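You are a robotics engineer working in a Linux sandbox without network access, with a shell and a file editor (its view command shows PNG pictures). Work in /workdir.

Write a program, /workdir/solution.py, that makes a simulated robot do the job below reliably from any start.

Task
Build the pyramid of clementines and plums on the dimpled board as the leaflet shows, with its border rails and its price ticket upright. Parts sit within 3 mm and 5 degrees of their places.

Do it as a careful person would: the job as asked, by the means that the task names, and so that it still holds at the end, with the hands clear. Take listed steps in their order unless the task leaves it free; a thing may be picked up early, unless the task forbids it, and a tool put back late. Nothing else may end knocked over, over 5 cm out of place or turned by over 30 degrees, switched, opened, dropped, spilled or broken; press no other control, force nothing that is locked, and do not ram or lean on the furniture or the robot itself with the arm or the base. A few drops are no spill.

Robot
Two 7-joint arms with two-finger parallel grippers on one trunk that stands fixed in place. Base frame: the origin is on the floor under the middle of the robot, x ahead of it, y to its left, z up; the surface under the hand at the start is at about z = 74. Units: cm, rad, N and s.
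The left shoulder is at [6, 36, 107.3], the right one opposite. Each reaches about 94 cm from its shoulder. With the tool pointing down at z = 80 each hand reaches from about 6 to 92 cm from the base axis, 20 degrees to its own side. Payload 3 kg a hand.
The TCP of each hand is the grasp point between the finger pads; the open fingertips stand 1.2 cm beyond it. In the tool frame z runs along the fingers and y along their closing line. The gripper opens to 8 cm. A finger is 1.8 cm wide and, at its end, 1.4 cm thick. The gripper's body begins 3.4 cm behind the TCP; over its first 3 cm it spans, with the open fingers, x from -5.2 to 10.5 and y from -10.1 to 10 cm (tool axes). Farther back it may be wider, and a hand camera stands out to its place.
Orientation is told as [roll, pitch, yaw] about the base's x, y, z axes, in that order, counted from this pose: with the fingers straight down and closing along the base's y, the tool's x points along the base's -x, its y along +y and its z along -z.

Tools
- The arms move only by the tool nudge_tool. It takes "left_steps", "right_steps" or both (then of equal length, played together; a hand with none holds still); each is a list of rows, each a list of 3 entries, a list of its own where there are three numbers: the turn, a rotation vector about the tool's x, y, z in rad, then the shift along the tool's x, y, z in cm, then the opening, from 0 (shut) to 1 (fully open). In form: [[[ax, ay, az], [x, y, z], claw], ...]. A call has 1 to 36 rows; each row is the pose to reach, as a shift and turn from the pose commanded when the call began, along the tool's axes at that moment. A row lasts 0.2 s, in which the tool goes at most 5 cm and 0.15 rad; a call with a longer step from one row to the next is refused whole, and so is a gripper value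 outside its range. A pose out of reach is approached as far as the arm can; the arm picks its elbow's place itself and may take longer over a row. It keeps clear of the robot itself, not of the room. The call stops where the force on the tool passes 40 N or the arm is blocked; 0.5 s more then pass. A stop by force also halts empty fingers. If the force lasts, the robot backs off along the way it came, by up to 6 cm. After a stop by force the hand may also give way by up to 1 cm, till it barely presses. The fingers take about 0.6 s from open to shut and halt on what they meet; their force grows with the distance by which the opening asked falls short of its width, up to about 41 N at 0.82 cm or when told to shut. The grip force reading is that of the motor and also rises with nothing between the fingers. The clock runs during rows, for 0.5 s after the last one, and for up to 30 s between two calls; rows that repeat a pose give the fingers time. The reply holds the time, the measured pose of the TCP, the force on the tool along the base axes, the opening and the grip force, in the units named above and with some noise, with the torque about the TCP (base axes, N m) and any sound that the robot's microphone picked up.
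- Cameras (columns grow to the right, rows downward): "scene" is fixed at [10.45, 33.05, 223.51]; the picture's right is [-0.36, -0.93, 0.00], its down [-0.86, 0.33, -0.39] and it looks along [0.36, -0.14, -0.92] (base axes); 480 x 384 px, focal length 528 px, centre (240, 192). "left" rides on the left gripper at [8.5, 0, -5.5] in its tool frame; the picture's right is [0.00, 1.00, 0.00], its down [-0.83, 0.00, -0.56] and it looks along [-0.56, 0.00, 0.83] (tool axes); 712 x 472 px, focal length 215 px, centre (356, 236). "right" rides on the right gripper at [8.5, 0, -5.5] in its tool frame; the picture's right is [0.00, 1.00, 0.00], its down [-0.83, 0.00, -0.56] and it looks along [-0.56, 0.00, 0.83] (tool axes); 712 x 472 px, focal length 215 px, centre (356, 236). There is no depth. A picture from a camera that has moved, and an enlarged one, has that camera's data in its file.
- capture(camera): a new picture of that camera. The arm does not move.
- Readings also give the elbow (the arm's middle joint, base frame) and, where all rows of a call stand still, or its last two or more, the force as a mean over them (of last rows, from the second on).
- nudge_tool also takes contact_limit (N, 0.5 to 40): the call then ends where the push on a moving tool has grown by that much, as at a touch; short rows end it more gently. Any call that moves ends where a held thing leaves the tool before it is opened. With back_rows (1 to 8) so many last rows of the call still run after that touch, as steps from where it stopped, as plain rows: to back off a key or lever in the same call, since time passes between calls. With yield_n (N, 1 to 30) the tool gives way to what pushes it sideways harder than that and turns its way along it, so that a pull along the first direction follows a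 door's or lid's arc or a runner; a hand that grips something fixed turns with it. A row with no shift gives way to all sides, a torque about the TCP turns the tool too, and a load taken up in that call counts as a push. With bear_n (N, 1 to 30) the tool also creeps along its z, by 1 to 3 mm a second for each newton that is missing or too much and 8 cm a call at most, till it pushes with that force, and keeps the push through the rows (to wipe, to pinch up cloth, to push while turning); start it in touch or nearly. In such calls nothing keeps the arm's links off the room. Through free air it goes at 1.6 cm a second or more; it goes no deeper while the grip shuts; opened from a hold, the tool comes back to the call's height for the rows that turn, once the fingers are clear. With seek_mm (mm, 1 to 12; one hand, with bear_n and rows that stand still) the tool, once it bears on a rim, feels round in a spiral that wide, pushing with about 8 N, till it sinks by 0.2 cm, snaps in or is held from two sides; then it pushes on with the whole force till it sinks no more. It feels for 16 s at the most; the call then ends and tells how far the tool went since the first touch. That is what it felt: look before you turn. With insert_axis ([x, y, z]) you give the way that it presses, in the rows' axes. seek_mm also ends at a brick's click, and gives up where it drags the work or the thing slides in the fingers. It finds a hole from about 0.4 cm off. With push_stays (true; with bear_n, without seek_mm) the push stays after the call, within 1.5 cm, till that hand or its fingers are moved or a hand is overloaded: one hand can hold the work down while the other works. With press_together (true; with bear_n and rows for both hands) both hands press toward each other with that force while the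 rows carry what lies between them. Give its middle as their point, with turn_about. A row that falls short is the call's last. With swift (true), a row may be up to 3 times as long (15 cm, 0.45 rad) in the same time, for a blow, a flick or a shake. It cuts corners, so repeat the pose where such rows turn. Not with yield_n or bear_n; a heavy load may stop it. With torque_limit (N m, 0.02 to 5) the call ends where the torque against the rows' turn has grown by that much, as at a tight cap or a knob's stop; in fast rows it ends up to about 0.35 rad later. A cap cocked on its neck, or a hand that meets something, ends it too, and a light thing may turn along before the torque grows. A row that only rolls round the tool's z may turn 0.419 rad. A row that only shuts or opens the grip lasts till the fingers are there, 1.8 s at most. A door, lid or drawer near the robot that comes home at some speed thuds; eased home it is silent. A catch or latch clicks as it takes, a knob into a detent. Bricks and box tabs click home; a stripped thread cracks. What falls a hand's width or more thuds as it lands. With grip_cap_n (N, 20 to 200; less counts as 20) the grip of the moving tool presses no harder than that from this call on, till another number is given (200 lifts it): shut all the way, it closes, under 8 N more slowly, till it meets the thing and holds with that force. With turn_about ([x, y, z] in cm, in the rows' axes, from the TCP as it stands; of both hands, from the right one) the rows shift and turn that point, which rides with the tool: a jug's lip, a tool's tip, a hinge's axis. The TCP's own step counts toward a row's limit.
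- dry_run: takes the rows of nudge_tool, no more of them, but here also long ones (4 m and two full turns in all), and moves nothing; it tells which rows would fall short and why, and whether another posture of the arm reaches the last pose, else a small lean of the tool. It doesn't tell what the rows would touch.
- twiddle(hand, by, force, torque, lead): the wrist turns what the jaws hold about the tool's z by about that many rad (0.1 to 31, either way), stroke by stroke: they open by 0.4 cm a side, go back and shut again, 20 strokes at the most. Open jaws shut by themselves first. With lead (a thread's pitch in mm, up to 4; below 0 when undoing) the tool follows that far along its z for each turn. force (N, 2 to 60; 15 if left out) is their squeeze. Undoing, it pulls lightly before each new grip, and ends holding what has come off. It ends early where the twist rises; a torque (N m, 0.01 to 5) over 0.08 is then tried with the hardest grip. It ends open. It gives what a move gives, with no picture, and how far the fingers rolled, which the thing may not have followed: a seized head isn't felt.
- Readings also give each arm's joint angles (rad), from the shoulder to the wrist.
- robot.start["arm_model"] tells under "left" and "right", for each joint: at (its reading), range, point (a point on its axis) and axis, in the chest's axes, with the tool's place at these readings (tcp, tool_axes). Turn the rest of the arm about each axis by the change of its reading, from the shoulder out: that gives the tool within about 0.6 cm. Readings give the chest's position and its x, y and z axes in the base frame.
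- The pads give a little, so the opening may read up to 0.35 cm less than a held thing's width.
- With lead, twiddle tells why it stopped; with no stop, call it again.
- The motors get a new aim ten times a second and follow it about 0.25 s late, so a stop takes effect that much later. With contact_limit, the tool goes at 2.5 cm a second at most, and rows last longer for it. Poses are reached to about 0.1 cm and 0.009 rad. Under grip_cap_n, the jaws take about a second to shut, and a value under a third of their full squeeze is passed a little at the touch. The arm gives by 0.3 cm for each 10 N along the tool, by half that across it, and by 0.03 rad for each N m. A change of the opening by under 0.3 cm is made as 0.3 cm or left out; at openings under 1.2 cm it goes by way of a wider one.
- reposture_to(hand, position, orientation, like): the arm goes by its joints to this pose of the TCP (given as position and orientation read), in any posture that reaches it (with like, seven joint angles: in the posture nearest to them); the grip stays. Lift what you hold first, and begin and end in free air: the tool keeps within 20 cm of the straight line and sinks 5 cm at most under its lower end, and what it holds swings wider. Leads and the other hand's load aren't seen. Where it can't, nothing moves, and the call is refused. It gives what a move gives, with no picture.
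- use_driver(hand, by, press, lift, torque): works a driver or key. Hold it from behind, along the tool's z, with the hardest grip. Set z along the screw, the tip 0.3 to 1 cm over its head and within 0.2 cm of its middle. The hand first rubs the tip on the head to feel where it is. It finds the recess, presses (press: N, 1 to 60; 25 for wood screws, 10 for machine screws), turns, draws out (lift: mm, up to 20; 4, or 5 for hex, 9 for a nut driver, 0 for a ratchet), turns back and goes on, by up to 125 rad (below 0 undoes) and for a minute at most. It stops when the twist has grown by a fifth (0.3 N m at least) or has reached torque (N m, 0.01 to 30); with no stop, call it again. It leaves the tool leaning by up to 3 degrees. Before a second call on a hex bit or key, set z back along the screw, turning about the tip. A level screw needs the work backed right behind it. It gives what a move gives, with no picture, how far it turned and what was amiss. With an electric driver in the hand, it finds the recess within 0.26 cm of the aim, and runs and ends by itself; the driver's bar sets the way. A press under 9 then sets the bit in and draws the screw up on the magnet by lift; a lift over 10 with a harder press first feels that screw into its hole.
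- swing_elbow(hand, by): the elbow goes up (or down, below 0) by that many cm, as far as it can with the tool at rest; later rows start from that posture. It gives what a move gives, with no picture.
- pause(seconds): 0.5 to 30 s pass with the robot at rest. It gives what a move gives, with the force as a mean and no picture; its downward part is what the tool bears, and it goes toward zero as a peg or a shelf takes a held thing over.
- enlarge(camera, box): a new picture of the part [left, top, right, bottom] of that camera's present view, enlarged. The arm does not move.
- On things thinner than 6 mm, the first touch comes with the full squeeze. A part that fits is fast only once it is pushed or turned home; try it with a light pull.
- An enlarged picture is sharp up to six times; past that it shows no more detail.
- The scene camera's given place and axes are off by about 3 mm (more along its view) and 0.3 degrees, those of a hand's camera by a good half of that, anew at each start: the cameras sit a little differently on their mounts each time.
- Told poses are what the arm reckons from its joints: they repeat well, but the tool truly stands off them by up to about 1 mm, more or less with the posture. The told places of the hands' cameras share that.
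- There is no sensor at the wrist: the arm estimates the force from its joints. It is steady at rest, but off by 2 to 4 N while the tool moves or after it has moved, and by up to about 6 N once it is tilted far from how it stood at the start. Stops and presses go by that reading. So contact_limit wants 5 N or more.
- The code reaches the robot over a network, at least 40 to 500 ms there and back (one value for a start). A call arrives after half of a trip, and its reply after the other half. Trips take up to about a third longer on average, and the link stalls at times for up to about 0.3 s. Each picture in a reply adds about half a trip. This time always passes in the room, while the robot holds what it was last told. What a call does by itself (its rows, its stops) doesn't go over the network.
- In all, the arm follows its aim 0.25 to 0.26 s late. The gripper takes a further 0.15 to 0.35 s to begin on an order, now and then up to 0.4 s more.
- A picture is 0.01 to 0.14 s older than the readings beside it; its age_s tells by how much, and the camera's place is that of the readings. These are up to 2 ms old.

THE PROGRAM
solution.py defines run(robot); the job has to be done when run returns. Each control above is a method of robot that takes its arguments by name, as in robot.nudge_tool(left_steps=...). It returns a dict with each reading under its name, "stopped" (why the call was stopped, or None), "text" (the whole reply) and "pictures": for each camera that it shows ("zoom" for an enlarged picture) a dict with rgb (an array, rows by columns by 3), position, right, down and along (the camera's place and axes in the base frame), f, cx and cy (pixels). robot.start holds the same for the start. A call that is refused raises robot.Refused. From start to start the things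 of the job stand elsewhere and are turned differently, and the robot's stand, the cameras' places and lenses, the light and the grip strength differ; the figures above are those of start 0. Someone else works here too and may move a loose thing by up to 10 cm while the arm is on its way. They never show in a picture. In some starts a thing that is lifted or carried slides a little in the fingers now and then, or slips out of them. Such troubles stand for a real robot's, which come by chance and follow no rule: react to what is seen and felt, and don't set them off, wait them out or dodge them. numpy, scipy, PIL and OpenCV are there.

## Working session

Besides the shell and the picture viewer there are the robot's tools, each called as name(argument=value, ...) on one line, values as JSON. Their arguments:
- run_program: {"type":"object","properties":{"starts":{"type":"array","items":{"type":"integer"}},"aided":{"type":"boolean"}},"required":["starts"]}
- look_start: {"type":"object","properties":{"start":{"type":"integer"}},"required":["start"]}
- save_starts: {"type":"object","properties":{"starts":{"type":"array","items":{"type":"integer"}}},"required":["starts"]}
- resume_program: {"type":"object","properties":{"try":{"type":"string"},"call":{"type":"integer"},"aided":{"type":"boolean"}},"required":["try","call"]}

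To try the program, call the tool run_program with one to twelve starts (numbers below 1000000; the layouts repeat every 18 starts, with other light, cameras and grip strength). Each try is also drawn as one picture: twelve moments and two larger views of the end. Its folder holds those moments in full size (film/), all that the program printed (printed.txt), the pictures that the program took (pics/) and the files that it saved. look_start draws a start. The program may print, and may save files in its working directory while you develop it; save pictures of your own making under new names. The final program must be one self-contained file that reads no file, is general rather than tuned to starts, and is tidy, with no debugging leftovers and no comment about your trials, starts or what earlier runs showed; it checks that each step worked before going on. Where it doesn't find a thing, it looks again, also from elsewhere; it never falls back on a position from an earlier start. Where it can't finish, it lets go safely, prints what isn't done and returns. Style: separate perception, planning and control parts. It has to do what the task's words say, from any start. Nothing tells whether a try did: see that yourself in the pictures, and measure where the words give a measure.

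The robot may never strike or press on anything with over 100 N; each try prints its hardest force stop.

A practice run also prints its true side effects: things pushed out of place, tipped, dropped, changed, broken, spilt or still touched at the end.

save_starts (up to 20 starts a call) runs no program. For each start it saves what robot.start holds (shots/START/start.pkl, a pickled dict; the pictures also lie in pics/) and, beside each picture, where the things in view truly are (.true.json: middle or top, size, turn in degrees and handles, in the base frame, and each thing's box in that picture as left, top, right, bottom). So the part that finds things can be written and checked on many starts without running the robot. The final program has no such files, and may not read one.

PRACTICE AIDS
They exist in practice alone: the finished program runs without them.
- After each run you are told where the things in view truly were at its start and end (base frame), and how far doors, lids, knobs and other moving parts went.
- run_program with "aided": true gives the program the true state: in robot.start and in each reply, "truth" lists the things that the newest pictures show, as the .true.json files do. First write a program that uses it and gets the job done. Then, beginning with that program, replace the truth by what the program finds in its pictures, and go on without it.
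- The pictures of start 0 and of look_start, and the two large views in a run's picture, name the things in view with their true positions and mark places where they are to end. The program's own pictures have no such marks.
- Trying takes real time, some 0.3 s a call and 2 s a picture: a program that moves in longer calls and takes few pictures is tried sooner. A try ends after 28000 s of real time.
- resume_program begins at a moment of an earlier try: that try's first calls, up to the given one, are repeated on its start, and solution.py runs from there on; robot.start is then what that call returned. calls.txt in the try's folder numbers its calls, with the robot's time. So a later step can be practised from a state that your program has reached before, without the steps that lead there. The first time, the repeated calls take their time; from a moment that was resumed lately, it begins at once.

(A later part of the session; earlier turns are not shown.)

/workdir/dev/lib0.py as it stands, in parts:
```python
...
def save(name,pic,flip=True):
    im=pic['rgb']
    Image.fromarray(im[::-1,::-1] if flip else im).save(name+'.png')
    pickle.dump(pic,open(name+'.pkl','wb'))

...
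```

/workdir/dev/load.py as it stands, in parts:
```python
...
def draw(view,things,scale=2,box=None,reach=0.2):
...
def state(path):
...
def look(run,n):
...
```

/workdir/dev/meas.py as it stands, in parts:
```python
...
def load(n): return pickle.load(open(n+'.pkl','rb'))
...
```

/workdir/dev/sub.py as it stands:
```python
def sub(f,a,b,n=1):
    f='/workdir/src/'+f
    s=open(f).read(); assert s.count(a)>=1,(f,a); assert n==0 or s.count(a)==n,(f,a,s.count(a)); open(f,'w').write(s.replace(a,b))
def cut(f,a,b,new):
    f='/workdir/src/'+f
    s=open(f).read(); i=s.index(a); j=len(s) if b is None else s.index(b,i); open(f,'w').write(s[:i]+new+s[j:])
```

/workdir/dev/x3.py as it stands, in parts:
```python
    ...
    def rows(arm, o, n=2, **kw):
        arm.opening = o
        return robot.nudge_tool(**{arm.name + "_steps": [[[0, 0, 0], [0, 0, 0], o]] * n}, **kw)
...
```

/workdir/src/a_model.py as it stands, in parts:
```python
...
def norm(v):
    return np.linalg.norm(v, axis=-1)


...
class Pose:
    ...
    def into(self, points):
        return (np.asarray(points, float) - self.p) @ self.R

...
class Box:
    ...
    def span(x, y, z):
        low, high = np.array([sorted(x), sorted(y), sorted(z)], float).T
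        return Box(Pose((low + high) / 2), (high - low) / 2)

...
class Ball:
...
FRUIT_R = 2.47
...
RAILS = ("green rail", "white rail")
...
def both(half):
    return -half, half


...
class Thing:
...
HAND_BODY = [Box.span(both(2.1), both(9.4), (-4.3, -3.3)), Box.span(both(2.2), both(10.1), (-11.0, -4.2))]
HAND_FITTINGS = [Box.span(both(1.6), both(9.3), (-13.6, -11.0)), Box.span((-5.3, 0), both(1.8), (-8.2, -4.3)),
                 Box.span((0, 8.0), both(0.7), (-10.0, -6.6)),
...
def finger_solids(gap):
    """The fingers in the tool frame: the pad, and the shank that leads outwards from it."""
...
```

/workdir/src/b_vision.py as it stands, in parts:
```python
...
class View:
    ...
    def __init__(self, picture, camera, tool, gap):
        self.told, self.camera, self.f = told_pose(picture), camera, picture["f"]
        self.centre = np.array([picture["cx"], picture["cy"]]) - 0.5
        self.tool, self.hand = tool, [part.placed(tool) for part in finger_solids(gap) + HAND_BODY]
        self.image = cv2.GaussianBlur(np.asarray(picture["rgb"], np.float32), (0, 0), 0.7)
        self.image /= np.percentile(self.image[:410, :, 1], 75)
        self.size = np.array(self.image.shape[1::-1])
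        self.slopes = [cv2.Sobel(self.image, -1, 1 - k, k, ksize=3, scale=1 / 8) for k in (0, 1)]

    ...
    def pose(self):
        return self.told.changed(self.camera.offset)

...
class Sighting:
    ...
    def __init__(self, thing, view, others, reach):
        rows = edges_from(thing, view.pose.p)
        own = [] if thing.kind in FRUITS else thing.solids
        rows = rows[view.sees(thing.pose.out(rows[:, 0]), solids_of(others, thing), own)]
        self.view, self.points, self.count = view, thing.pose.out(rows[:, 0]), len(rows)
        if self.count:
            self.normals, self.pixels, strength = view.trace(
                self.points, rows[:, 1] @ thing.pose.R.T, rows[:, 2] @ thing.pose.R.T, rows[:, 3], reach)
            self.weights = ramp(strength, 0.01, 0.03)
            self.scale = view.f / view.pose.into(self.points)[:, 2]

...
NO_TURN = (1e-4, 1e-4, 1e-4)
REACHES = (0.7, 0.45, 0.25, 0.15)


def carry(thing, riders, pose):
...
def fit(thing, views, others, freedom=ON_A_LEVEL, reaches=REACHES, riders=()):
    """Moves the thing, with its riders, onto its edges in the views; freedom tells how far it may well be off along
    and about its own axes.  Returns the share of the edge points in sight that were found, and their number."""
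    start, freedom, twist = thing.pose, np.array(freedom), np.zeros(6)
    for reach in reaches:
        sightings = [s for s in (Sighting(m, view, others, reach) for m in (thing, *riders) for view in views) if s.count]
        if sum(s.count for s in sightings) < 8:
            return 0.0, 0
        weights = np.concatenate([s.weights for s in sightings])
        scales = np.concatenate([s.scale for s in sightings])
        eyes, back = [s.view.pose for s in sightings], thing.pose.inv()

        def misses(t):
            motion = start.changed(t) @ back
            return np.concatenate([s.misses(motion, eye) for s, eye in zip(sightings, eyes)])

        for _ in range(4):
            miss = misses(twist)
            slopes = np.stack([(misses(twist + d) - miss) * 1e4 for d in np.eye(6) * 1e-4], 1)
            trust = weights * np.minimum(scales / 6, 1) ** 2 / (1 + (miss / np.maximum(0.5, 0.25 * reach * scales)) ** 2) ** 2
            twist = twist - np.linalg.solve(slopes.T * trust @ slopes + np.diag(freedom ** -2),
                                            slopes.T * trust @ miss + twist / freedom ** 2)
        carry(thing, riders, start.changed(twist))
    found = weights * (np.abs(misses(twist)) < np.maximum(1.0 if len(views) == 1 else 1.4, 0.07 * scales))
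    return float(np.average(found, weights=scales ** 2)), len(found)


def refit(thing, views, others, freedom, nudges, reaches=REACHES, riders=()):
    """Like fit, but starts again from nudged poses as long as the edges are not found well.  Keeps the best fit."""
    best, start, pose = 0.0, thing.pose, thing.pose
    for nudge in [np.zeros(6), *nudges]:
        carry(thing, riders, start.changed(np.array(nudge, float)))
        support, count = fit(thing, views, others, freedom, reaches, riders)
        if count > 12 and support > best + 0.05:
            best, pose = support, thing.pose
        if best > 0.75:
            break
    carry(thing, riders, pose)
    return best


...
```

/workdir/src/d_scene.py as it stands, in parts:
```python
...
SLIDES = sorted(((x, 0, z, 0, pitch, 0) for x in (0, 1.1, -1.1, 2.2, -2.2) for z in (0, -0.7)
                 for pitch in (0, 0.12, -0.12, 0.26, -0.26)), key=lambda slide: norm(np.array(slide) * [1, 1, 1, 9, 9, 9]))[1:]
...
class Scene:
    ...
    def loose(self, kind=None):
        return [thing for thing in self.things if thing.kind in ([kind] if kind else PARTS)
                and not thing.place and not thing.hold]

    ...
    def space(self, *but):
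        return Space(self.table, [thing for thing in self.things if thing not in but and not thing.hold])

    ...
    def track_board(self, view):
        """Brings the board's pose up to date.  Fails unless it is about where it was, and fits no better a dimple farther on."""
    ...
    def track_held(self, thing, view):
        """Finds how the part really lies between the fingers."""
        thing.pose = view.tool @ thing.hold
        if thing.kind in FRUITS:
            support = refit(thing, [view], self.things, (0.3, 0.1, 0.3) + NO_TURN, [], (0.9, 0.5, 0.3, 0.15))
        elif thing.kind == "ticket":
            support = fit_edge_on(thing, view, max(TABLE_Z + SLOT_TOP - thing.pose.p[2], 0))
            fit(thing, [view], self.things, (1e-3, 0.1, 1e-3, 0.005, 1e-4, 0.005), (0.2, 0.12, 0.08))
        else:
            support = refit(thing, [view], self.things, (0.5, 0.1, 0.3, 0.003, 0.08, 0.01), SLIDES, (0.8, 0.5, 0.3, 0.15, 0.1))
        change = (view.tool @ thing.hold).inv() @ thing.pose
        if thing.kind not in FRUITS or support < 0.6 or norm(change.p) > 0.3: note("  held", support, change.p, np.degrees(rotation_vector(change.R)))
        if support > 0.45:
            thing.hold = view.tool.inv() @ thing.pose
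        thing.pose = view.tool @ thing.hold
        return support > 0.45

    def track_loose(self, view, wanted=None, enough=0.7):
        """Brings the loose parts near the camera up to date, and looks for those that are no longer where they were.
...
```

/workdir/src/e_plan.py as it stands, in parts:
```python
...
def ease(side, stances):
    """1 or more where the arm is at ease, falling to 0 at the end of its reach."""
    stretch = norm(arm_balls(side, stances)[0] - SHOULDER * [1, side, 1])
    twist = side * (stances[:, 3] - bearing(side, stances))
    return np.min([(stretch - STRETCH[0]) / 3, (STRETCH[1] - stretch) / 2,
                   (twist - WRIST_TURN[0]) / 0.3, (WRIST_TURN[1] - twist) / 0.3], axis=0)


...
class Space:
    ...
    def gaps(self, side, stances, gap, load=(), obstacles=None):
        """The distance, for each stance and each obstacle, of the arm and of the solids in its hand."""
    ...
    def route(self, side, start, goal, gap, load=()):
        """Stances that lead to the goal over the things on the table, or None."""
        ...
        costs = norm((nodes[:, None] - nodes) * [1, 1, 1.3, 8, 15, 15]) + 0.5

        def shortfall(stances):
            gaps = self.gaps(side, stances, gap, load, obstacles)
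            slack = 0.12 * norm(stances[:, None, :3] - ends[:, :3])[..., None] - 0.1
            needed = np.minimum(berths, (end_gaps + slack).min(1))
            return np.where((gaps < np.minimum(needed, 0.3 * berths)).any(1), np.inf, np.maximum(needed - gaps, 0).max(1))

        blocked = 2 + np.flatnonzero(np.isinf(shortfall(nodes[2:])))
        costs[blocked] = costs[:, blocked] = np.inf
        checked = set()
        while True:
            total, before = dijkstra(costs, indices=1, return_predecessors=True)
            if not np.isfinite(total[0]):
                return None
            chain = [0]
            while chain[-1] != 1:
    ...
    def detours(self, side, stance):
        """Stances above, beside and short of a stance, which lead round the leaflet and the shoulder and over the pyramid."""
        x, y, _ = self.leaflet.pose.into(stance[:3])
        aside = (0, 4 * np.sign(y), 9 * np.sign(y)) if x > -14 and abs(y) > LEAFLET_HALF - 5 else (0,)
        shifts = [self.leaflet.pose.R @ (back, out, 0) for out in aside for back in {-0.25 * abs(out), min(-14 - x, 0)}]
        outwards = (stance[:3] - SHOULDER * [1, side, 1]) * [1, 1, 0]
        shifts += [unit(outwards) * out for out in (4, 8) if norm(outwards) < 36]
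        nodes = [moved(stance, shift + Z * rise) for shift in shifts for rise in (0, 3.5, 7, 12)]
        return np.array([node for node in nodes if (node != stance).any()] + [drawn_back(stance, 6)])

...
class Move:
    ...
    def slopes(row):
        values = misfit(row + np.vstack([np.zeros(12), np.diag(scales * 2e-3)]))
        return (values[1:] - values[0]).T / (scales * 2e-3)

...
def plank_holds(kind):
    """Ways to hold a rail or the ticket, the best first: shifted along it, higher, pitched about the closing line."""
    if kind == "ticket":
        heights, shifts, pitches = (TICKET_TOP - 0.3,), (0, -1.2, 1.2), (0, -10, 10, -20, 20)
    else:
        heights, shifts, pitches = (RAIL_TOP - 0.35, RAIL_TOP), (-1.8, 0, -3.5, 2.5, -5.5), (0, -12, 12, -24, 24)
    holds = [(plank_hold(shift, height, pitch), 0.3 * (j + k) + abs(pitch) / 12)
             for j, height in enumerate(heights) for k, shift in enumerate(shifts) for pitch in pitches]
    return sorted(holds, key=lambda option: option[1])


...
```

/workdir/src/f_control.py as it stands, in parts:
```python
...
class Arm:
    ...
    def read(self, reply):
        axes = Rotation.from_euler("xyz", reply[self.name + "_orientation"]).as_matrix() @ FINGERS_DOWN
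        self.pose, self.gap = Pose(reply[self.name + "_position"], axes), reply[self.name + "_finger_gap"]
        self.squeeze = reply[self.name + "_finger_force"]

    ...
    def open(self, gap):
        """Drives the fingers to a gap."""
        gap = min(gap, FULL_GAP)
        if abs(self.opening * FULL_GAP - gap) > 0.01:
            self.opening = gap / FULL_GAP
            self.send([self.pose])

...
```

View /tmp/a.png

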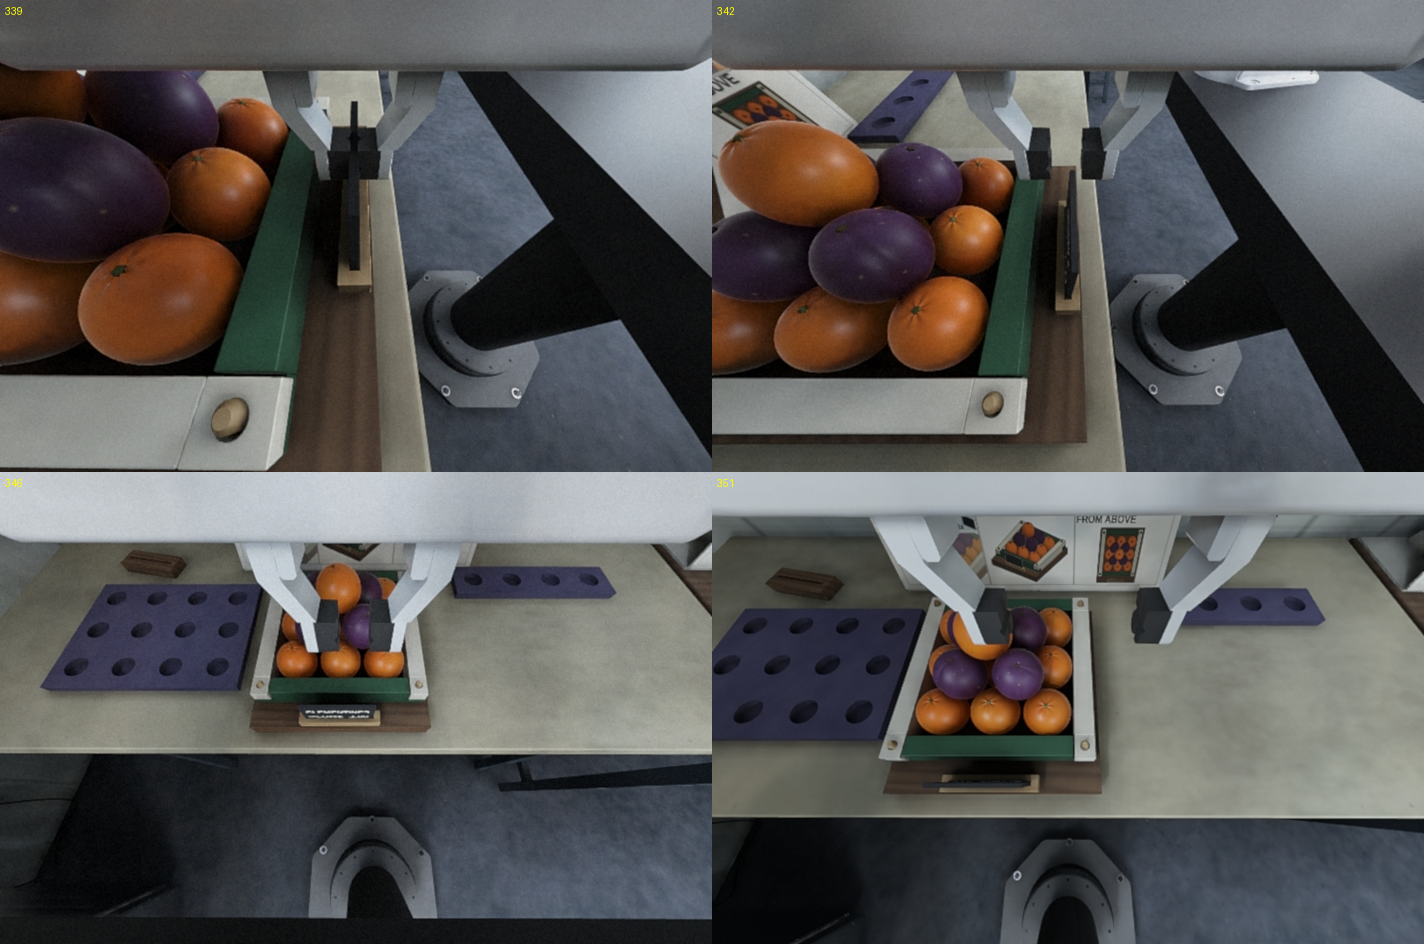

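```bash
cd /workdir && for d in runs/01[5-9]_* runs/024_*; do echo "$d: $(grep -B2 -m1 'sits ticket' $d/log.txt | grep -E 'seated|sits ticket|lowered' | cut -c1-70 | tr '\n' ' ')"; done; grep -h -i ticket runs/024_start28/*.txt | head -3; cat shots/10/pics/000_left.true.json | head -c 600
```

```text
runs/015_start0: [351 740]   seated [-0.09  0.09  0.06] 0.35 [354 743]   sits ticket 0.77 0.53 0.07 0.81 
runs/015_start12: [349 764]   seated [-0.09  0.07  0.1 ] 0.5 [352 767]   sits ticket 0.67 0.89 0.03 0.77 
runs/015_start17: [361 814]   seated [-0.17 -0.11 -0.  ] 0.56 [364 818]   sits ticket 0.46 0.89 0.1 0.33 
runs/015_start3: 
runs/015_start5: [364 835]   seated [-0.15  0.02  0.14] 0.72 [367 839]   sits ticket 0.88 0.51 0.1 1.09 
runs/015_start9: 
runs/016_start0: 
runs/017_start9: 
runs/018_start9: [353 732]   seated [-0.24  0.05  0.24] 0.86 [356 735]   sits ticket 0.84 0.6 0.02 0.17 
runs/019_start0: [392 782]   seated [-0.17  0.05  0.1 ] 0.45 [395 784]   sits ticket 0.84 0.52 0.07 0.95 
runs/019_start3: [395 761]   seated [ 0.12 -0.08  0.08] 0.51 [398 763]   sits ticket 0.54 1.0 0.07 0.2 
runs/024_start19: [25 72]   sits ticket 0.38 0.01 0.04 2.08 
runs/024_start20: 
runs/024_start22: [361 764]   seated [-0.27 -0.03  0.2 ] 0.82 [364 768]   sits ticket 0.79 0.76 0.09 1.07 
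runs/024_start24: [343 719]   seated [-0.24 -0.    0.24] 0.92 [346 722]   sits ticket 0.71 0.76 0.05 0.65 
runs/024_start25: [382 833]   seated [-0.16 -0.06  0.13] 0.75 [385 836]   sits ticket 0.72 0.64 0.06 0.29 
runs/024_start26: [327 707]   seated [0.18 0.01 0.18] 0.36 [330 710]   sits ticket 0.76 1.0 0.06 0.6 
runs/024_start28: [339 708]   seated [-0.11  0.02  0.12] 0.47 [342 711]   sits ticket 0.98 0.7 0.07 6.05 
runs/024_start29: [357 900]   seated [-0.17 -0.02  0.22] 0.35 [360 904]   sits ticket 0.78 0.61 0.01 1.2 
[325 677]  seize ticket [69.84 43.74 79.3 ] yaw 78 lean [-0.  0.] gap 2.3 hold [0.  0.  4.7] cost 0.83
[329 686]   loose ticket 0.88 True [ 0.01  0.02 -0.  ]
[342 711]   sits ticket 0.98 0.7 0.07 6.05
{"time_s": 0.0, "things": [{"name": "dimpled display board", "centre": [53.1, 8.0, 76.7], "size": [22.4, 25.0, 5.5], "yaw": -90.0, "tilt": 0, "foot_top_z": [74.0, 79.5], "box": [0, 0, 297, 223]}, {"name": "green border rail", "centre": [42.4, -16.9, 75.4], "size": [21.2, 2.0, 2.8], "yaw": -90.0, "tilt": 0, "foot_top_z": [74.0, 76.8]}, {"name": "green border rail", "centre": [47.0, -23.9, 75.4], "size": [21.2, 2.0, 2.8], "yaw": -87.0, "tilt": 0, "foot_top_z": [74.0, 76.8]}, {"name": "white border rail", "centre": [52.0, -23.3, 75.4], "size": [21.2, 2.0, 2.8], "yaw": -90.0, "tilt": 0, "foot_top_
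```

```bash
cd /workdir && cat > /tmp/t.py <<'E'
exec(open('/workdir/dev/load.py').read())
ims=[]
for n in (58,67):
    s,v=look('024_start20',n)
    if n==58:
        r=min(s.loose('green rail'),key=lambda t:norm(t.pose.p-v.tool.p)); print(r.pose.p); s.track_loose(v,r); print(r.pose.p)
        for dx in np.arange(-2,2.1,0.5):
            q=Thing(r.kind,r.pose@Pose((dx,0,0))); o=[t for t in s.things if t is not r]; print(dx,fit(q,[v],o),r.pose.into(q.pose.p))
    else:
        r=[t for t in s.things if t.hold][0]; s.track_held(r,v); s.track_board(v)
    ims.append(draw(v,[r]+([s.board] if n>60 else []),2)[:,350:1074])
Image.fromarray(np.hstack(ims)).save('/tmp/a.png')
E
python3 /tmp/t.py; python3 -c "
import json
for t in json.load(open('/workdir/shots/2/pics/000_right.true.json'))['things']:
    if 'rail' in t['name'] or 'board' in t['name']: print(t['name'],t['centre'],t['yaw'])"
```

```text
[ 38.83 -16.12  74.  ]
  loose green rail 0.8096098342581192 True [ 0.17 -0.74 -0.  ]
[ 39.   -16.86  74.  ]
-2.0 (0.8409310163877559, 86) [-1.87 -0.   -0.  ]
-1.5 (0.8321524791194488, 88) [-1.4  0.  -0. ]
-1.0 (0.818915740852624, 92) [-0.79  0.   -0.  ]
-0.5 (0.8125789266536299, 94) [-0.26 -0.   -0.  ]
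0.0 (0.8092713619656854, 96) [ 0.  0. -0.]
0.5 (0.6729364371239736, 102) [ 0.49  0.   -0.  ]
1.0 (0.5075729574319781, 121) [ 1.35  0.   -0.  ]
1.5 (0.507095115667763, 121) [ 1.35  0.   -0.  ]
2.0 (0.4365335890102421, 128) [ 1.84 -0.   -0.  ]
  held 0.924198552921538 [-0.   -0.01  0.04] [ 0.    0.03 -0.09]
dimpled display board [53.3, 8.1, 76.7] -92.0
green border rail [38.8, -16.0, 75.4] -89.0
green border rail [47.6, -37.1, 75.4] -172.0
white border rail [43.1, -15.7, 75.4] -94.0
white border rail [50.7, -22.0, 75.4] -97.0
```

View /tmp/a.png

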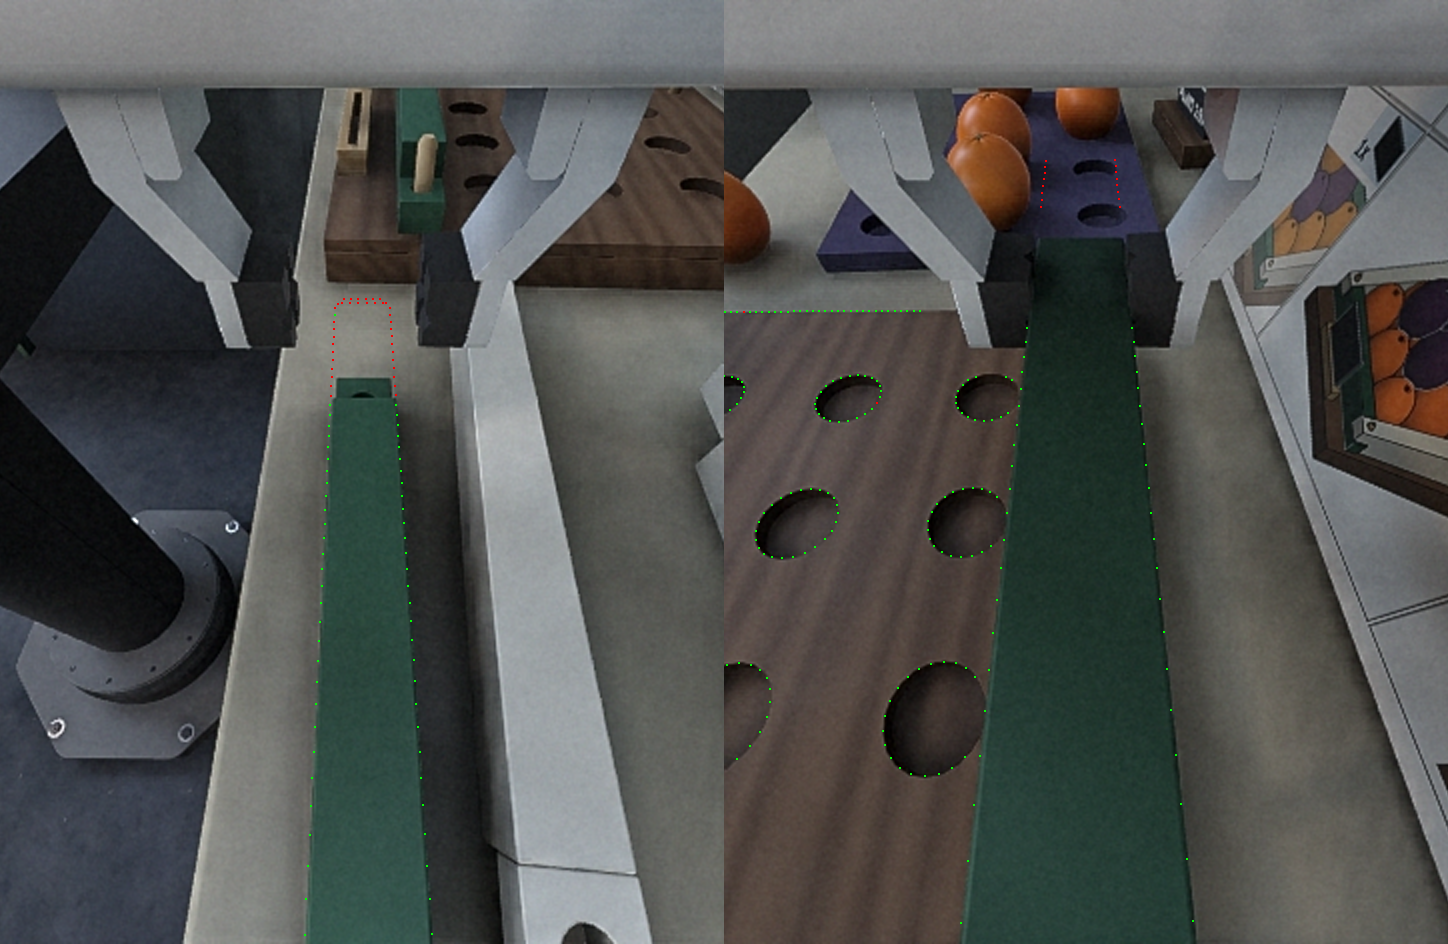

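```bash
cd /workdir && cat > /tmp/e.py <<'E'
exec(open('/workdir/dev/sub.py').read())
sub('b_vision.py','''    return float(np.average(found, weights=scales ** 2)), len(found)
''','''    share = np.average(found, weights=scales ** 2)
    if thing.kind in RAILS:  # only its ends tell whether a rail has slid along its length
        LAST[:] = share, np.average(found, weights=slopes[:, 0] ** 2 + 1e-9), (slopes[:, 0] ** 2).sum()
    return float(share), len(found)
''')
sub('b_vision.py','REACHES = (0.7, 0.45, 0.25, 0.15)\n','REACHES = (0.7, 0.45, 0.25, 0.15)\nLAST = []\n')
E
python3 /tmp/e.py; cat >> dev/load.py <<'E'
def looks(run):
    f=open('/workdir/runs/'+run+'/looks.pkl','rb')
    while True:
        try: yield pickle.load(f)
        except EOFError: return
E
cat > /tmp/t.py <<'E'
exec(open('/workdir/dev/load.py').read())
def note(*a): pass
for run in ['024_start%d'%k for k in (19,20,22,24,25,26,28,29)]:
    out=[]
    for d in looks(run):
        if d['n']>170: break
        s,v=look(run,d['n'])
        held=[t for t in s.things if t.hold and t.kind in RAILS]
        near=[t for t in s.things if t.kind in RAILS and not t.hold and norm(t.pose.into(v.tool.p)*[0.2,1,0.2])<2.2]
        if held: s.track_held(held[0],v); out.append('H%s%d:%.2f/%.2f'%(held[0].kind[0],d['n'],*LAST[:2]))
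        elif near:
            r=near[0]; fit(r,[v],s.things,reaches=(0.9,)+REACHES); out.append('%s%s%d:%.2f/%.2f'%('P' if r.place else 'L',r.kind[0],d['n'],*LAST[:2]))
    print(run,' '.join(out))
E
python3 /tmp/t.py
```

```text
024_start19 Lg37:0.99/0.99 Hg44:1.00/1.00 Hg46:1.00/1.00 Hg49:1.00/1.00 Pg52:0.99/0.99 Lg57:0.96/0.97 Lg68:0.97/0.98 Hg74:1.00/1.00 Hg77:1.00/1.00 Pg80:0.99/0.99 Lw82:1.00/1.00 Hw89:1.00/1.00 Hw92:1.00/1.00 Pw95:1.00/1.00 Lw99:1.00/1.00 Hw105:0.98/0.92 Hw108:0.81/0.74 Pw111:0.89/0.76
024_start20 Lg28:0.99/0.96 Hg34:1.00/1.00 Hg36:1.00/1.00 Hg39:1.00/1.00 Pg42:0.98/0.97 Pg47:1.00/1.00 Pg54:1.00/1.00 Lg58:0.57/0.08 Hg65:0.93/0.93 Hg67:0.92/0.93 Hg73:0.96/0.49 Hg75:0.99/0.83 Hg77:0.77/0.26 Hg83:0.03/0.15 Hg85:0.12/0.07 Hg87:0.03/0.04 Hg89:0.87/0.64 Lg104:0.31/0.56 Lg106:0.96/0.50 Hg112:1.00/1.00 Hg115:1.00/1.00 Pg118:1.00/1.00 Lw122:1.00/1.00 Lw156:1.00/1.00 Lw160:1.00/1.00 Lw165:1.00/1.00
024_start22 Lg28:0.99/0.99 Hg35:1.00/1.00 Hg38:1.00/1.00 Pg41:1.00/1.00 Pg46:0.98/0.95 Pg53:0.99/0.98 Lg57:0.96/0.87 Hg64:0.97/0.90 Hg66:0.95/0.85 Hg69:1.00/1.00 Pg72:0.91/0.65 Lw75:1.00/1.00 Hw81:0.97/0.98 Hw83:0.97/0.98 Hw89:0.97/0.95 Hw91:0.97/0.98 Hw94:0.99/1.00 Pw97:1.00/1.00 Lw101:1.00/1.00 Lw103:1.00/1.00 Hw109:1.00/1.00 Hw111:1.00/1.00 Hw114:1.00/1.00 Pw117:1.00/1.00
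024_start24 Lg28:1.00/1.00 Hg34:1.00/1.00 Hg36:1.00/1.00 Hg39:1.00/1.00 Pg42:0.98/0.98 Pg47:0.98/0.98 Pg54:0.94/0.72 Lg58:0.98/0.98 Hg65:1.00/1.00 Hg67:1.00/1.00 Hg70:1.00/1.00 Pg73:0.99/0.99 Lw76:1.00/1.00 Hw82:0.98/1.00 Hw85:1.00/1.00 Pw88:1.00/1.00 Lw92:1.00/1.00 Hw98:0.95/0.95 Hw100:0.96/0.95 Hw103:0.99/1.00 Pw106:0.97/0.00
024_start25 Lg28:1.00/0.99 Hg34:1.00/1.00 Hg37:1.00/1.00 Pg40:1.00/1.00 Pg42:0.99/0.98 Pg48:0.97/0.86 Lg52:1.00/1.00 Hg58:1.00/1.00 Hg60:1.00/1.00 Hg63:1.00/1.00 Pg66:0.99/0.98 Lw70:1.00/1.00 Hw76:0.99/0.98 Hw79:1.00/1.00 Pw82:1.00/1.00 Lw85:1.00/1.00 Hw91:0.94/0.89 Hw93:0.92/0.97 Hw96:1.00/1.00 Pw99:1.00/1.00
024_start26 Lg28:0.99/0.99 Hg34:1.00/1.00 Hg37:1.00/1.00 Pg40:0.98/0.91 Pg42:1.00/1.00 Pg48:1.00/0.99 Lg52:0.98/0.98 Hg58:1.00/1.00 Hg61:1.00/1.00 Pg64:0.98/0.98 Lw68:0.99/1.00 Hw74:0.95/0.96 Hw77:1.00/1.00 Pw80:1.00/1.00 Lw84:1.00/1.00 Hw90:0.97/0.99 Hw93:1.00/1.00 Pw96:1.00/1.00
024_start28 Lg34:0.99/0.99 Hg40:1.00/1.00 Hg42:0.98/0.33 Hg45:1.00/1.00 Pg48:1.00/0.99 Pg54:0.99/0.99 Pg60:0.98/0.99 Lg64:1.00/1.00 Hg70:1.00/1.00 Hg73:1.00/1.00 Pg76:0.98/0.98 Lw80:1.00/1.00 Hw86:0.97/1.00 Hw89:1.00/1.00 Pw92:1.00/1.00 Lw96:1.00/1.00 Hw102:0.93/0.93 Hw104:0.93/0.94 Hw107:0.99/0.99 Pw110:0.99/1.00
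024_start29 Lg27:0.99/0.99 Hg34:1.00/1.00 Hg37:1.00/1.00 Pg40:0.99/0.98 Pg46:0.99/0.99 Pg52:0.98/0.97 Lg56:0.98/0.98 Hg63:1.00/1.00 Hg66:1.00/1.00 Pg69:1.00/1.00 Lw72:1.00/1.00 Lw74:0.99/0.99 Lw84:0.97/0.96 Hw90:1.00/1.00 Hw92:1.00/1.00 Hw95:1.00/1.00 Pw98:1.00/1.00 Lw101:0.97/0.96 Hw107:1.00/1.00 Hw113:1.00/1.00 Hw116:1.00/1.00 Pw119:1.00/1.00
```

```bash
cd /workdir && grep -h -E "seize (green|white) rail" runs/024_*/log.txt | sed 's/.*lean//' | cut -c1-60 | sort | uniq -c | sort -rn | head -20; cat > /tmp/t.py <<'E'
exec(open('/workdir/dev/load.py').read())
ims=[]
for run,n in (('024_start20',34),('024_start28',42),('024_start28',86)):
    s,v=look(run,n)
    r=[t for t in s.things if t.hold][0]; s.track_held(r,v); s.track_board(v); print(r.hold.p)
    ims.append(draw(v,[r,s.board],2)[:,470:954])
Image.fromarray(np.hstack(ims)).save('/tmp/a.png')
E
python3 /tmp/t.py
```

```text
      2  [0. 0.] gap 4.0 hold [1.8  0.   2.45] cost 0.49
      2  [ 0. -0.] gap 4.0 hold [1.8  0.   2.45] cost 0.48
      1  [0. 0.] gap 4.0 hold [5.5  0.   2.45] cost 3.93
      1  [0. 0.] gap 4.0 hold [1.8 0.  2.8] cost 2.01
      1  [0. 0.] gap 4.0 hold [1.8 0.  2.8] cost 1.99
      1  [0. 0.] gap 4.0 hold [1.8 0.  2.8] cost 1.98
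      1  [0. 0.] gap 4.0 hold [1.8 0.  2.8] cost 1.97
      1  [0. 0.] gap 4.0 hold [1.8 0.  2.8] cost 1.91
      1  [0. 0.] gap 4.0 hold [1.8 0.  2.8] cost 1.35
      1  [0. 0.] gap 4.0 hold [1.8 0.  2.8] cost 1.20
      1  [0. 0.] gap 4.0 hold [1.8 0.  2.8] cost 1.13
      1  [0. 0.] gap 4.0 hold [1.8 0.  2.8] cost 0.97
      1  [0. 0.] gap 4.0 hold [1.8  0.   2.45] cost 1.18
      1  [0. 0.] gap 4.0 hold [1.8  0.   2.45] cost 1.01
      1  [0. 0.] gap 4.0 hold [1.8  0.   2.45] cost 0.78
      1  [0. 0.] gap 4.0 hold [1.8  0.   2.45] cost 0.47
      1  [0. 0.] gap 4.0 hold [1.8  0.   2.45] cost 0.46
      1  [0. 0.] gap 4.0 hold [1.8  0.   2.45] cost 0.00
      1  [0. 0.] gap 3.2 hold [1.8 0.  2.8] cost 1.48
      1  [0. 0.] gap 3.2 hold [1.8  0.   2.45] cost 0.88
  held 1.0 [ 0.   -0.02 -0.06] [ 0.   -0.22  0.17]
[ 1.8  -0.02  2.86]
  held 0.983689702498528 [ 0.08 -0.12 -0.01] [ 0.02 -0.26  0.04]
[ 1.73 -0.02  2.91]
  held 0.9695957103441997 [-0.   -0.02  0.02] [ 0.   -0.31  0.08]
[ 1.8  -0.02  2.43]
```

View /tmp/a.png

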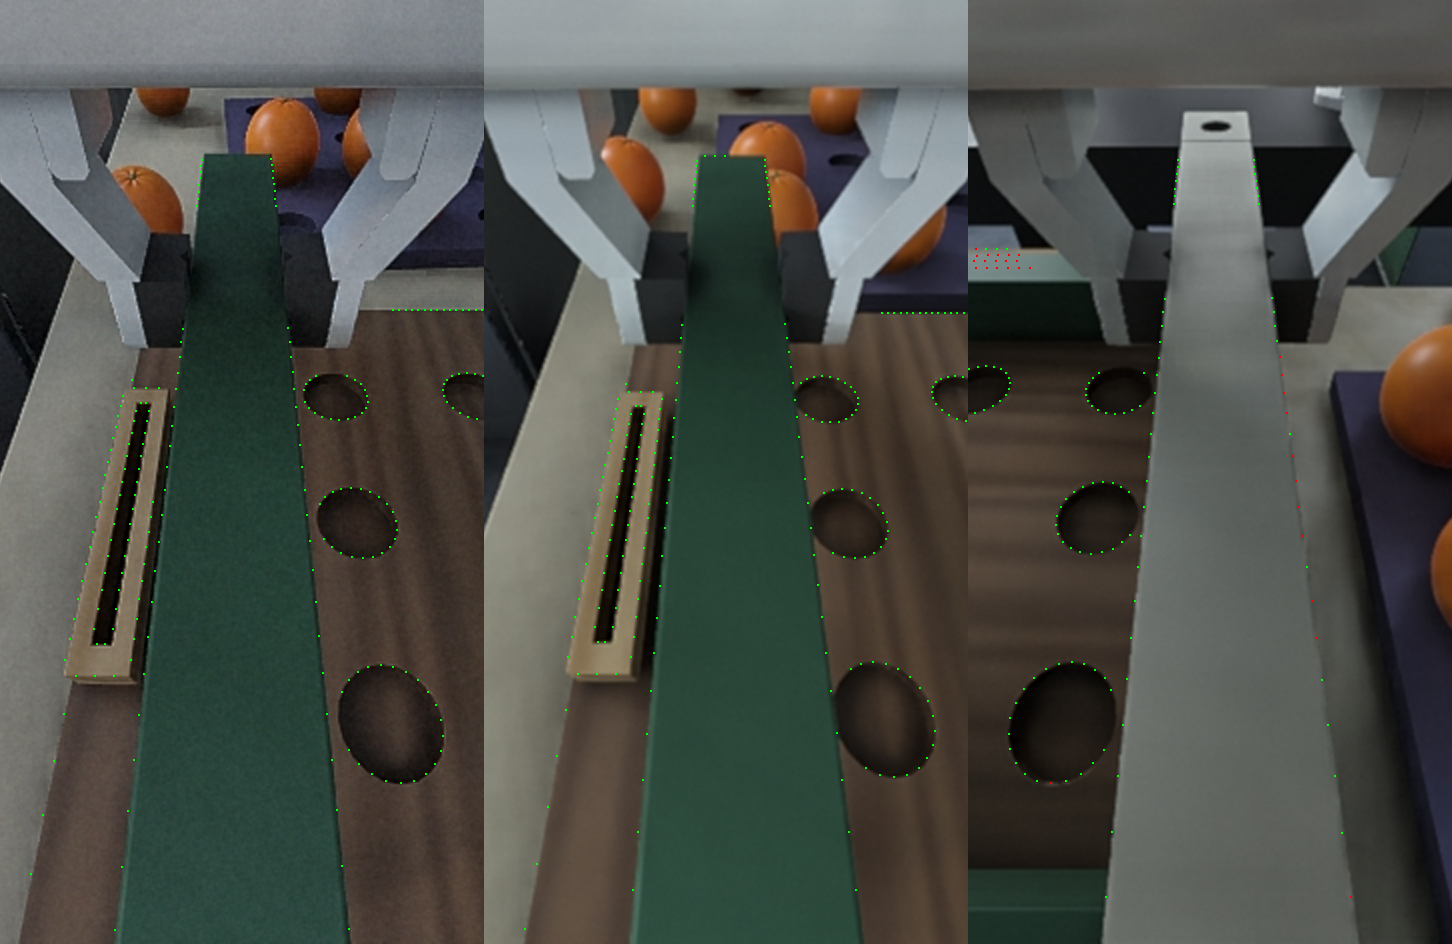

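```bash
cd /workdir && cat > /tmp/e.py <<'E'
exec(open('/workdir/dev/sub.py').read())
sub('b_vision.py','''        LAST[:] = share, np.average(found, weights=slopes[:, 0] ** 2 + 1e-9), (slopes[:, 0] ** 2).sum()
''','''        ends = np.concatenate([s.crosswise for s in sightings])
        LAST[:] = share, found[ends].mean() if ends.any() else -1, ends.sum()
''')
sub('b_vision.py','''        self.view, self.points, self.count = view, thing.pose.out(rows[:, 0]), len(rows)
''','''        self.view, self.points, self.count = view, thing.pose.out(rows[:, 0]), len(rows)
        self.crosswise = np.abs(rows[:, 1, 0]) < 0.7
''')
sub('b_vision.py','finger_solids(gap) + HAND_BODY]','finger_solids(gap) + [HAND_OUTLINE]]')
sub('a_model.py','HAND_FITTINGS = [','HAND_OUTLINE = Box.span(both(2.1), both(10.1), (-11.0, -4.1))\nHAND_FITTINGS = [')
E
python3 /tmp/e.py; cat > /tmp/t.py <<'E'
exec(open('/workdir/dev/load.py').read())
def note(*a): pass
for run in ['024_start%d'%k for k in (19,20,22,24,25,26,28,29)]:
    out=[]
    for d in looks(run):
        if d['n']>125: break
        s,v=look(run,d['n'])
        held=[t for t in s.things if t.hold and t.kind in RAILS]
        near=[t for t in s.things if t.kind in RAILS and not t.hold and norm(t.pose.into(v.tool.p)*[0.2,1,0.2])<2.2]
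        if held:
            h=held[0].hold; s.track_held(held[0],v); out.append('H%s%d:%.1f/%.1f/%d(%.2f)'%(held[0].kind[0],d['n'],*LAST,held[0].hold.p[0]-h.p[0]))
        elif near:
            r=near[0]; fit(r,[v],s.things,reaches=(0.9,)+REACHES); out.append('%s%s%d:%.1f/%.1f/%d'%('P' if r.place else 'L',r.kind[0],d['n'],*LAST))
    print(run,' '.join(out).replace('1.0','1').replace('0.','.'))
E
python3 /tmp/t.py
```

```text
024_start19 Lg37:1/.9/23 Hg44:1/1/6(-.11) Hg46:1/1/6(-.05) Hg49:1/.7/6(-.51) Pg52:1/.8/14 Lg57:1/.7/23 Lg68:1/.7/23 Hg74:1/1/6(.12) Hg77:1/.3/6(-.18) Pg80:1/.9/14 Lw82:1/1/15 Hw89:1/.7/15(-.06) Hw92:1/.7/7(.14) Pw95:1/1/2 Lw99:1/1/30 Hw105:1/1/30(.09) Hw108:.8/.8/17(.38) Pw111:.9/.4/17
024_start20 Lg28:1/1/23 Hg34:1/1/6(-.08) Hg36:1/1/6(-.10) Hg39:1/1/6(-.09) Pg42:1/.6/14 Pg47:1/1/14 Pg54:1/1/18 Lg58:.6/.0/23 Hg65:.9/.0/6(-.01) Hg67:.9/.1/6(.06) Hg73:1/.0/6(-.47) Hg75:1/.8/6(1.75) Hg77:.8/.2/12(.07) Hg83:.0/.2/6(.31) Hg85:.3/.0/6(.10) Hg87:.0/.5/12(1.30) Hg89:.9/.4/18(2.14) Lg104:.3/.5/12 Lg106:1/.5/15 Hg112:1/1/6(-.12) Hg115:1/1/6(-.08) Pg118:1/1/8 Lw122:1/1/15
024_start22 Lg28:1/.9/23 Hg35:1/1/6(-.03) Hg38:1/1/6(-.03) Pg41:1/.9/17 Pg46:1/.9/19 Pg53:1/.7/14 Lg57:1/.9/28 Hg64:1/.7/22(.06) Hg66:.9/.6/22(.02) Hg69:1/.9/12(-.01) Pg72:.9/.7/18 Lw75:1/1/15 Hw81:.9/.8/15(-.01) Hw83:.9/.8/15(-.01) Hw89:.9/.7/15(-.06) Hw91:.9/.7/15(.01) Hw94:1/.0/2(.01) Pw97:1/1/2 Lw101:1/1/30 Lw103:1/1/15 Hw109:1/1/15(.12) Hw111:1/1/15(.10) Hw114:1/1/5(.08) Pw117:1/1/2
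024_start24 Lg28:1/1/23 Hg34:1/1/6(.13) Hg36:1/1/6(.19) Hg39:1/1/6(.10) Pg42:1/.8/14 Pg47:1/1/19 Pg54:.9/.6/17 Lg58:1/.7/23 Hg65:1/1/6(-.08) Hg67:1/1/6(-.04) Hg70:1/1/6(.08) Pg73:1/.9/17 Lw76:1/1/30 Hw82:.9/.5/22(.01) Hw85:1/.0/2(.00) Pw88:1/1/7 Lw92:1/1/15 Hw98:.9/.7/15(-.12) Hw100:.9/.7/15(-.10) Hw103:.9/.0/2(-.00) Pw106:1/.0/2
024_start25 Lg28:1/1/23 Hg34:1/1/6(.05) Hg37:1/1/6(.01) Pg40:1/.9/14 Pg42:1/.8/14 Pg48:1/.7/16 Lg52:1/1/23 Hg58:1/1/6(-.07) Hg60:1/1/6(-.09) Hg63:1/1/6(-.11) Pg66:1/.7/14 Lw70:1/1/15 Hw76:1/1/15(.07) Hw79:1/1/2(.04) Pw82:1/1/5 Lw85:1/1/18 Hw91:1/1/15(.10) Hw93:1/1/15(.04) Hw96:1/1/10(.22) Pw99:1/1/5
024_start26 Lg28:1/.9/23 Hg34:1/1/6(-.31) Hg37:1/1/6(-.15) Pg40:1/.8/17 Pg42:1/.9/14 Pg48:1/.9/15 Lg52:1/.7/23 Hg58:1/.0/6(-.01) Hg61:1/1/6(-.16) Pg64:1/.8/17 Lw68:1/1/20 Hw74:.9/.7/15(-.10) Hw77:1/.6/5(.04) Pw80:1/1/2 Lw84:1/1/18 Hw90:.9/.7/15(-.08) Hw93:1/.0/2(.00) Pw96:1/1/2
024_start28 Lg34:1/.8/23 Hg40:1/1/6(-.13) Hg42:1/1/6(-.09) Hg45:1/1/6(.09) Pg48:1/.9/14 Pg54:1/.9/14 Pg60:1/.9/14 Lg64:1/1/23 Hg70:1/1/6(-.09) Hg73:1/1/6(-.07) Pg76:1/.7/18 Lw80:1/1/15 Hw86:1/1/15(.17) Hw89:1/1/2(.08) Pw92:1/1/2 Lw96:1/1/15 Hw102:.9/.7/15(-.12) Hw104:.9/.7/15(-.16) Hw107:.9/.0/2(-.00) Pw110:1/1/2
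024_start29 Lg27:1/.8/23 Hg34:1/1/6(-.08) Hg37:1/1/6(-.07) Pg40:1/.7/14 Pg46:1/.8/19 Pg52:1/.9/19 Lg56:1/.7/23 Hg63:1/1/6(-.13) Hg66:1/1/6(-.08) Pg69:1/.9/14 Lw72:1/1/15 Lw74:1/.9/20 Lw84:1/.8/20 Hw90:1/1/15(.07) Hw92:1/1/15(.09) Hw95:1/1/7(.12) Pw98:1/1/2 Lw101:1/.8/20 Hw107:1/1/15(.08) Hw113:1/1/15(.07) Hw116:1/1/7(.05) Pw119:1/1/2
```

```bash
cd /workdir && cat > /tmp/e.py <<'E'
exec(open('/workdir/dev/sub.py').read())
cut('b_vision.py','''    share = np.average(found, weights=scales ** 2)
''','''def refit(''','''    share, ends = np.average(found, weights=scales ** 2), np.concatenate([s.crosswise for s in sightings])
    if thing.kind in RAILS and ends.sum() > 4:  # only its ends tell where a rail lies along its length
        share *= min(0.4 + found[ends].mean(), 1)
    return float(share), len(found)


''')
sub('b_vision.py','LAST = []\n','')
sub('d_scene.py','''            support = refit(thing, [view], self.things, (0.5, 0.1, 0.3, 0.003, 0.08, 0.01), SLIDES, (0.8, 0.5, 0.3, 0.15, 0.1))
''','''            reaches, others = (0.8, 0.5, 0.3, 0.15, 0.1), (0.1, 0.3, 0.003, 0.08, 0.01)
            support = fit(thing, [view], self.things, (0.04, *others), reaches)[0]
            if support < 0.8:
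                thing.pose = view.tool @ thing.hold
                support = refit(thing, [view], self.things, (0.5, *others), SLIDES, reaches)
''')
sub('e_plan.py','(-1.8, 0, -3.5, 2.5, -5.5)','(1.5, 0.3, 3.5, -1.8, -3.5, -5.5)')
E
python3 /tmp/e.py; cat > /tmp/t.py <<'E'
exec(open('/workdir/dev/load.py').read())
s,c=state('/workdir/runs/024_start25/state_262.pkl')
p=min(s.loose('plum'),key=lambda t:norm(t.pose.p-[72.4,-28.8,76.5])); sp=s.space(p)
a=np.array([72.35,-28.83,81.37,-0.26,0,0]); b=np.array([43.6,0.5,86.37,1.49,0,0])
print(s.leaflet.pose.into(a[:3]),s.table.pose.into(a[:3]),ease(-1,np.array([a,b])))
load=[Ball((0,0,.5),FRUIT_R)]
D=sp.detours(-1,a); print(np.column_stack([D,ease(-1,D),sp.gaps(-1,D,4.6,load).min(1)]))
print(sp.gaps(-1,np.array([a,b]),4.6,load).min(1),sp.gaps(-1,np.array([a,b]),4.6,load).argmin(1))
D=sp.detours(-1,b); print(np.column_stack([D,ease(-1,D),sp.gaps(-1,D,4.6,load).min(1)]))
print(sp.route(-1,a,b,4.6,load))
E
python3 /tmp/t.py
```

```text
[  8.19 -29.87   7.37] [ 17.57 -29.94   7.37] [5.   6.87]
[[ 72.35 -28.83  84.87  -0.26   0.     0.     5.    -0.18]
 [ 72.35 -28.83  88.37  -0.26   0.     0.     5.    -0.62]
 [ 72.35 -28.83  93.37  -0.26   0.     0.     5.    -1.23]
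 [ 50.16 -28.81  81.37  -0.26   0.     0.     4.44   4.  ]
 [ 50.16 -28.81  84.87  -0.26   0.     0.     4.33   4.  ]
 [ 50.16 -28.81  88.37  -0.26   0.     0.     4.33   4.  ]
 [ 50.16 -28.81  93.37  -0.26   0.     0.     4.52   4.  ]
 [ 50.16 -32.81  81.37  -0.26   0.     0.     4.29   4.  ]
 [ 50.16 -32.81  84.87  -0.26   0.     0.     4.17   4.  ]
 [ 50.16 -32.81  88.37  -0.26   0.     0.     4.17   4.  ]
 [ 50.16 -32.81  93.37  -0.26   0.     0.     4.37   4.  ]
 [ 71.35 -32.83  81.37  -0.26   0.     0.     5.2    2.14]
 [ 71.35 -32.83  84.87  -0.26   0.     0.     5.2    2.35]
 [ 71.35 -32.83  88.37  -0.26   0.     0.     5.2    2.35]
 [ 71.35 -32.83  93.37  -0.26   0.     0.     5.2    2.35]
 [ 50.15 -37.81  81.37  -0.26   0.     0.     4.26   4.  ]
 [ 50.15 -37.81  84.87  -0.26   0.     0.     4.14   4.  ]
 [ 50.15 -37.81  88.37  -0.26   0.     0.     4.15   4.  ]
 [ 50.15 -37.81  93.37  -0.26   0.     0.     4.34   4.  ]
 [ 70.09 -37.83  81.37  -0.26   0.     0.     5.45   0.03]
 [ 70.09 -37.83  84.87  -0.26   0.     0.     5.45   3.28]
 [ 70.09 -37.83  88.37  -0.26   0.     0.     5.45   3.6 ]
 [ 70.09 -37.83  93.37  -0.26   0.     0.     5.45   3.6 ]
 [ 72.35 -28.83  87.37  -0.26   0.     0.     5.    -0.62]]
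[0.72 2.31] [ 6 24]
[[43.6   0.5  89.87  1.49  0.    0.    6.91  4.  ]
 [43.6   0.5  93.37  1.49  0.    0.    7.04  4.  ]
 [43.6   0.5  98.37  1.49  0.    0.    7.39  4.  ]
 [43.6   0.5  92.37  1.49  0.    0.    6.99  4.  ]]
None
```

```bash
cd /workdir && cat > /tmp/e.py <<'E'
exec(open('/workdir/dev/sub.py').read())
cut('e_plan.py','''            slack = 0.12 * norm(''','''        blocked = 2''','''            way = norm(stances[:, None, :3] - ends[:, :3])[..., None]
            wanted = np.minimum(berths, (end_gaps + 0.12 * way - 0.1).min(1))
            needed = np.minimum(0.3 * berths, (np.minimum(end_gaps, 0.5) + 0.04 * way - 0.15).min(1))
            return np.where((gaps < needed).any(1), np.inf, np.maximum(wanted - gaps, 0).max(1))

''')
sub('e_plan.py','for rise in (0, 3.5, 7, 12)]','for rise in (0, 1.2, 3.5, 7, 12)]')
E
python3 /tmp/e.py; python3 /tmp/t.py | tail -4; sed -n '/def route/,/def detours/p' src/e_plan.py | sed -n 10,22p
```

```text
[[ 71.35 -32.83  82.57  -0.26   0.     0.  ]
 [ 70.09 -37.83  84.87  -0.26   0.     0.  ]
 [ 43.6    0.5   87.57   1.49   0.     0.  ]
 [ 43.6    0.5   86.37   1.49   0.     0.  ]]
        costs = norm((nodes[:, None] - nodes) * [1, 1, 1.3, 8, 15, 15]) + 0.5

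        def shortfall(stances):
            gaps = self.gaps(side, stances, gap, load, obstacles)
            way = norm(stances[:, None, :3] - ends[:, :3])[..., None]
            wanted = np.minimum(berths, (end_gaps + 0.12 * way - 0.1).min(1))
            needed = np.minimum(0.3 * berths, (np.minimum(end_gaps, 0.5) + 0.04 * way - 0.15).min(1))
            return np.where((gaps < needed).any(1), np.inf, np.maximum(wanted - gaps, 0).max(1))

        blocked = 2 + np.flatnonzero(np.isinf(shortfall(nodes[2:])))
        costs[blocked] = costs[:, blocked] = np.inf
        checked = set()
        while True:
```

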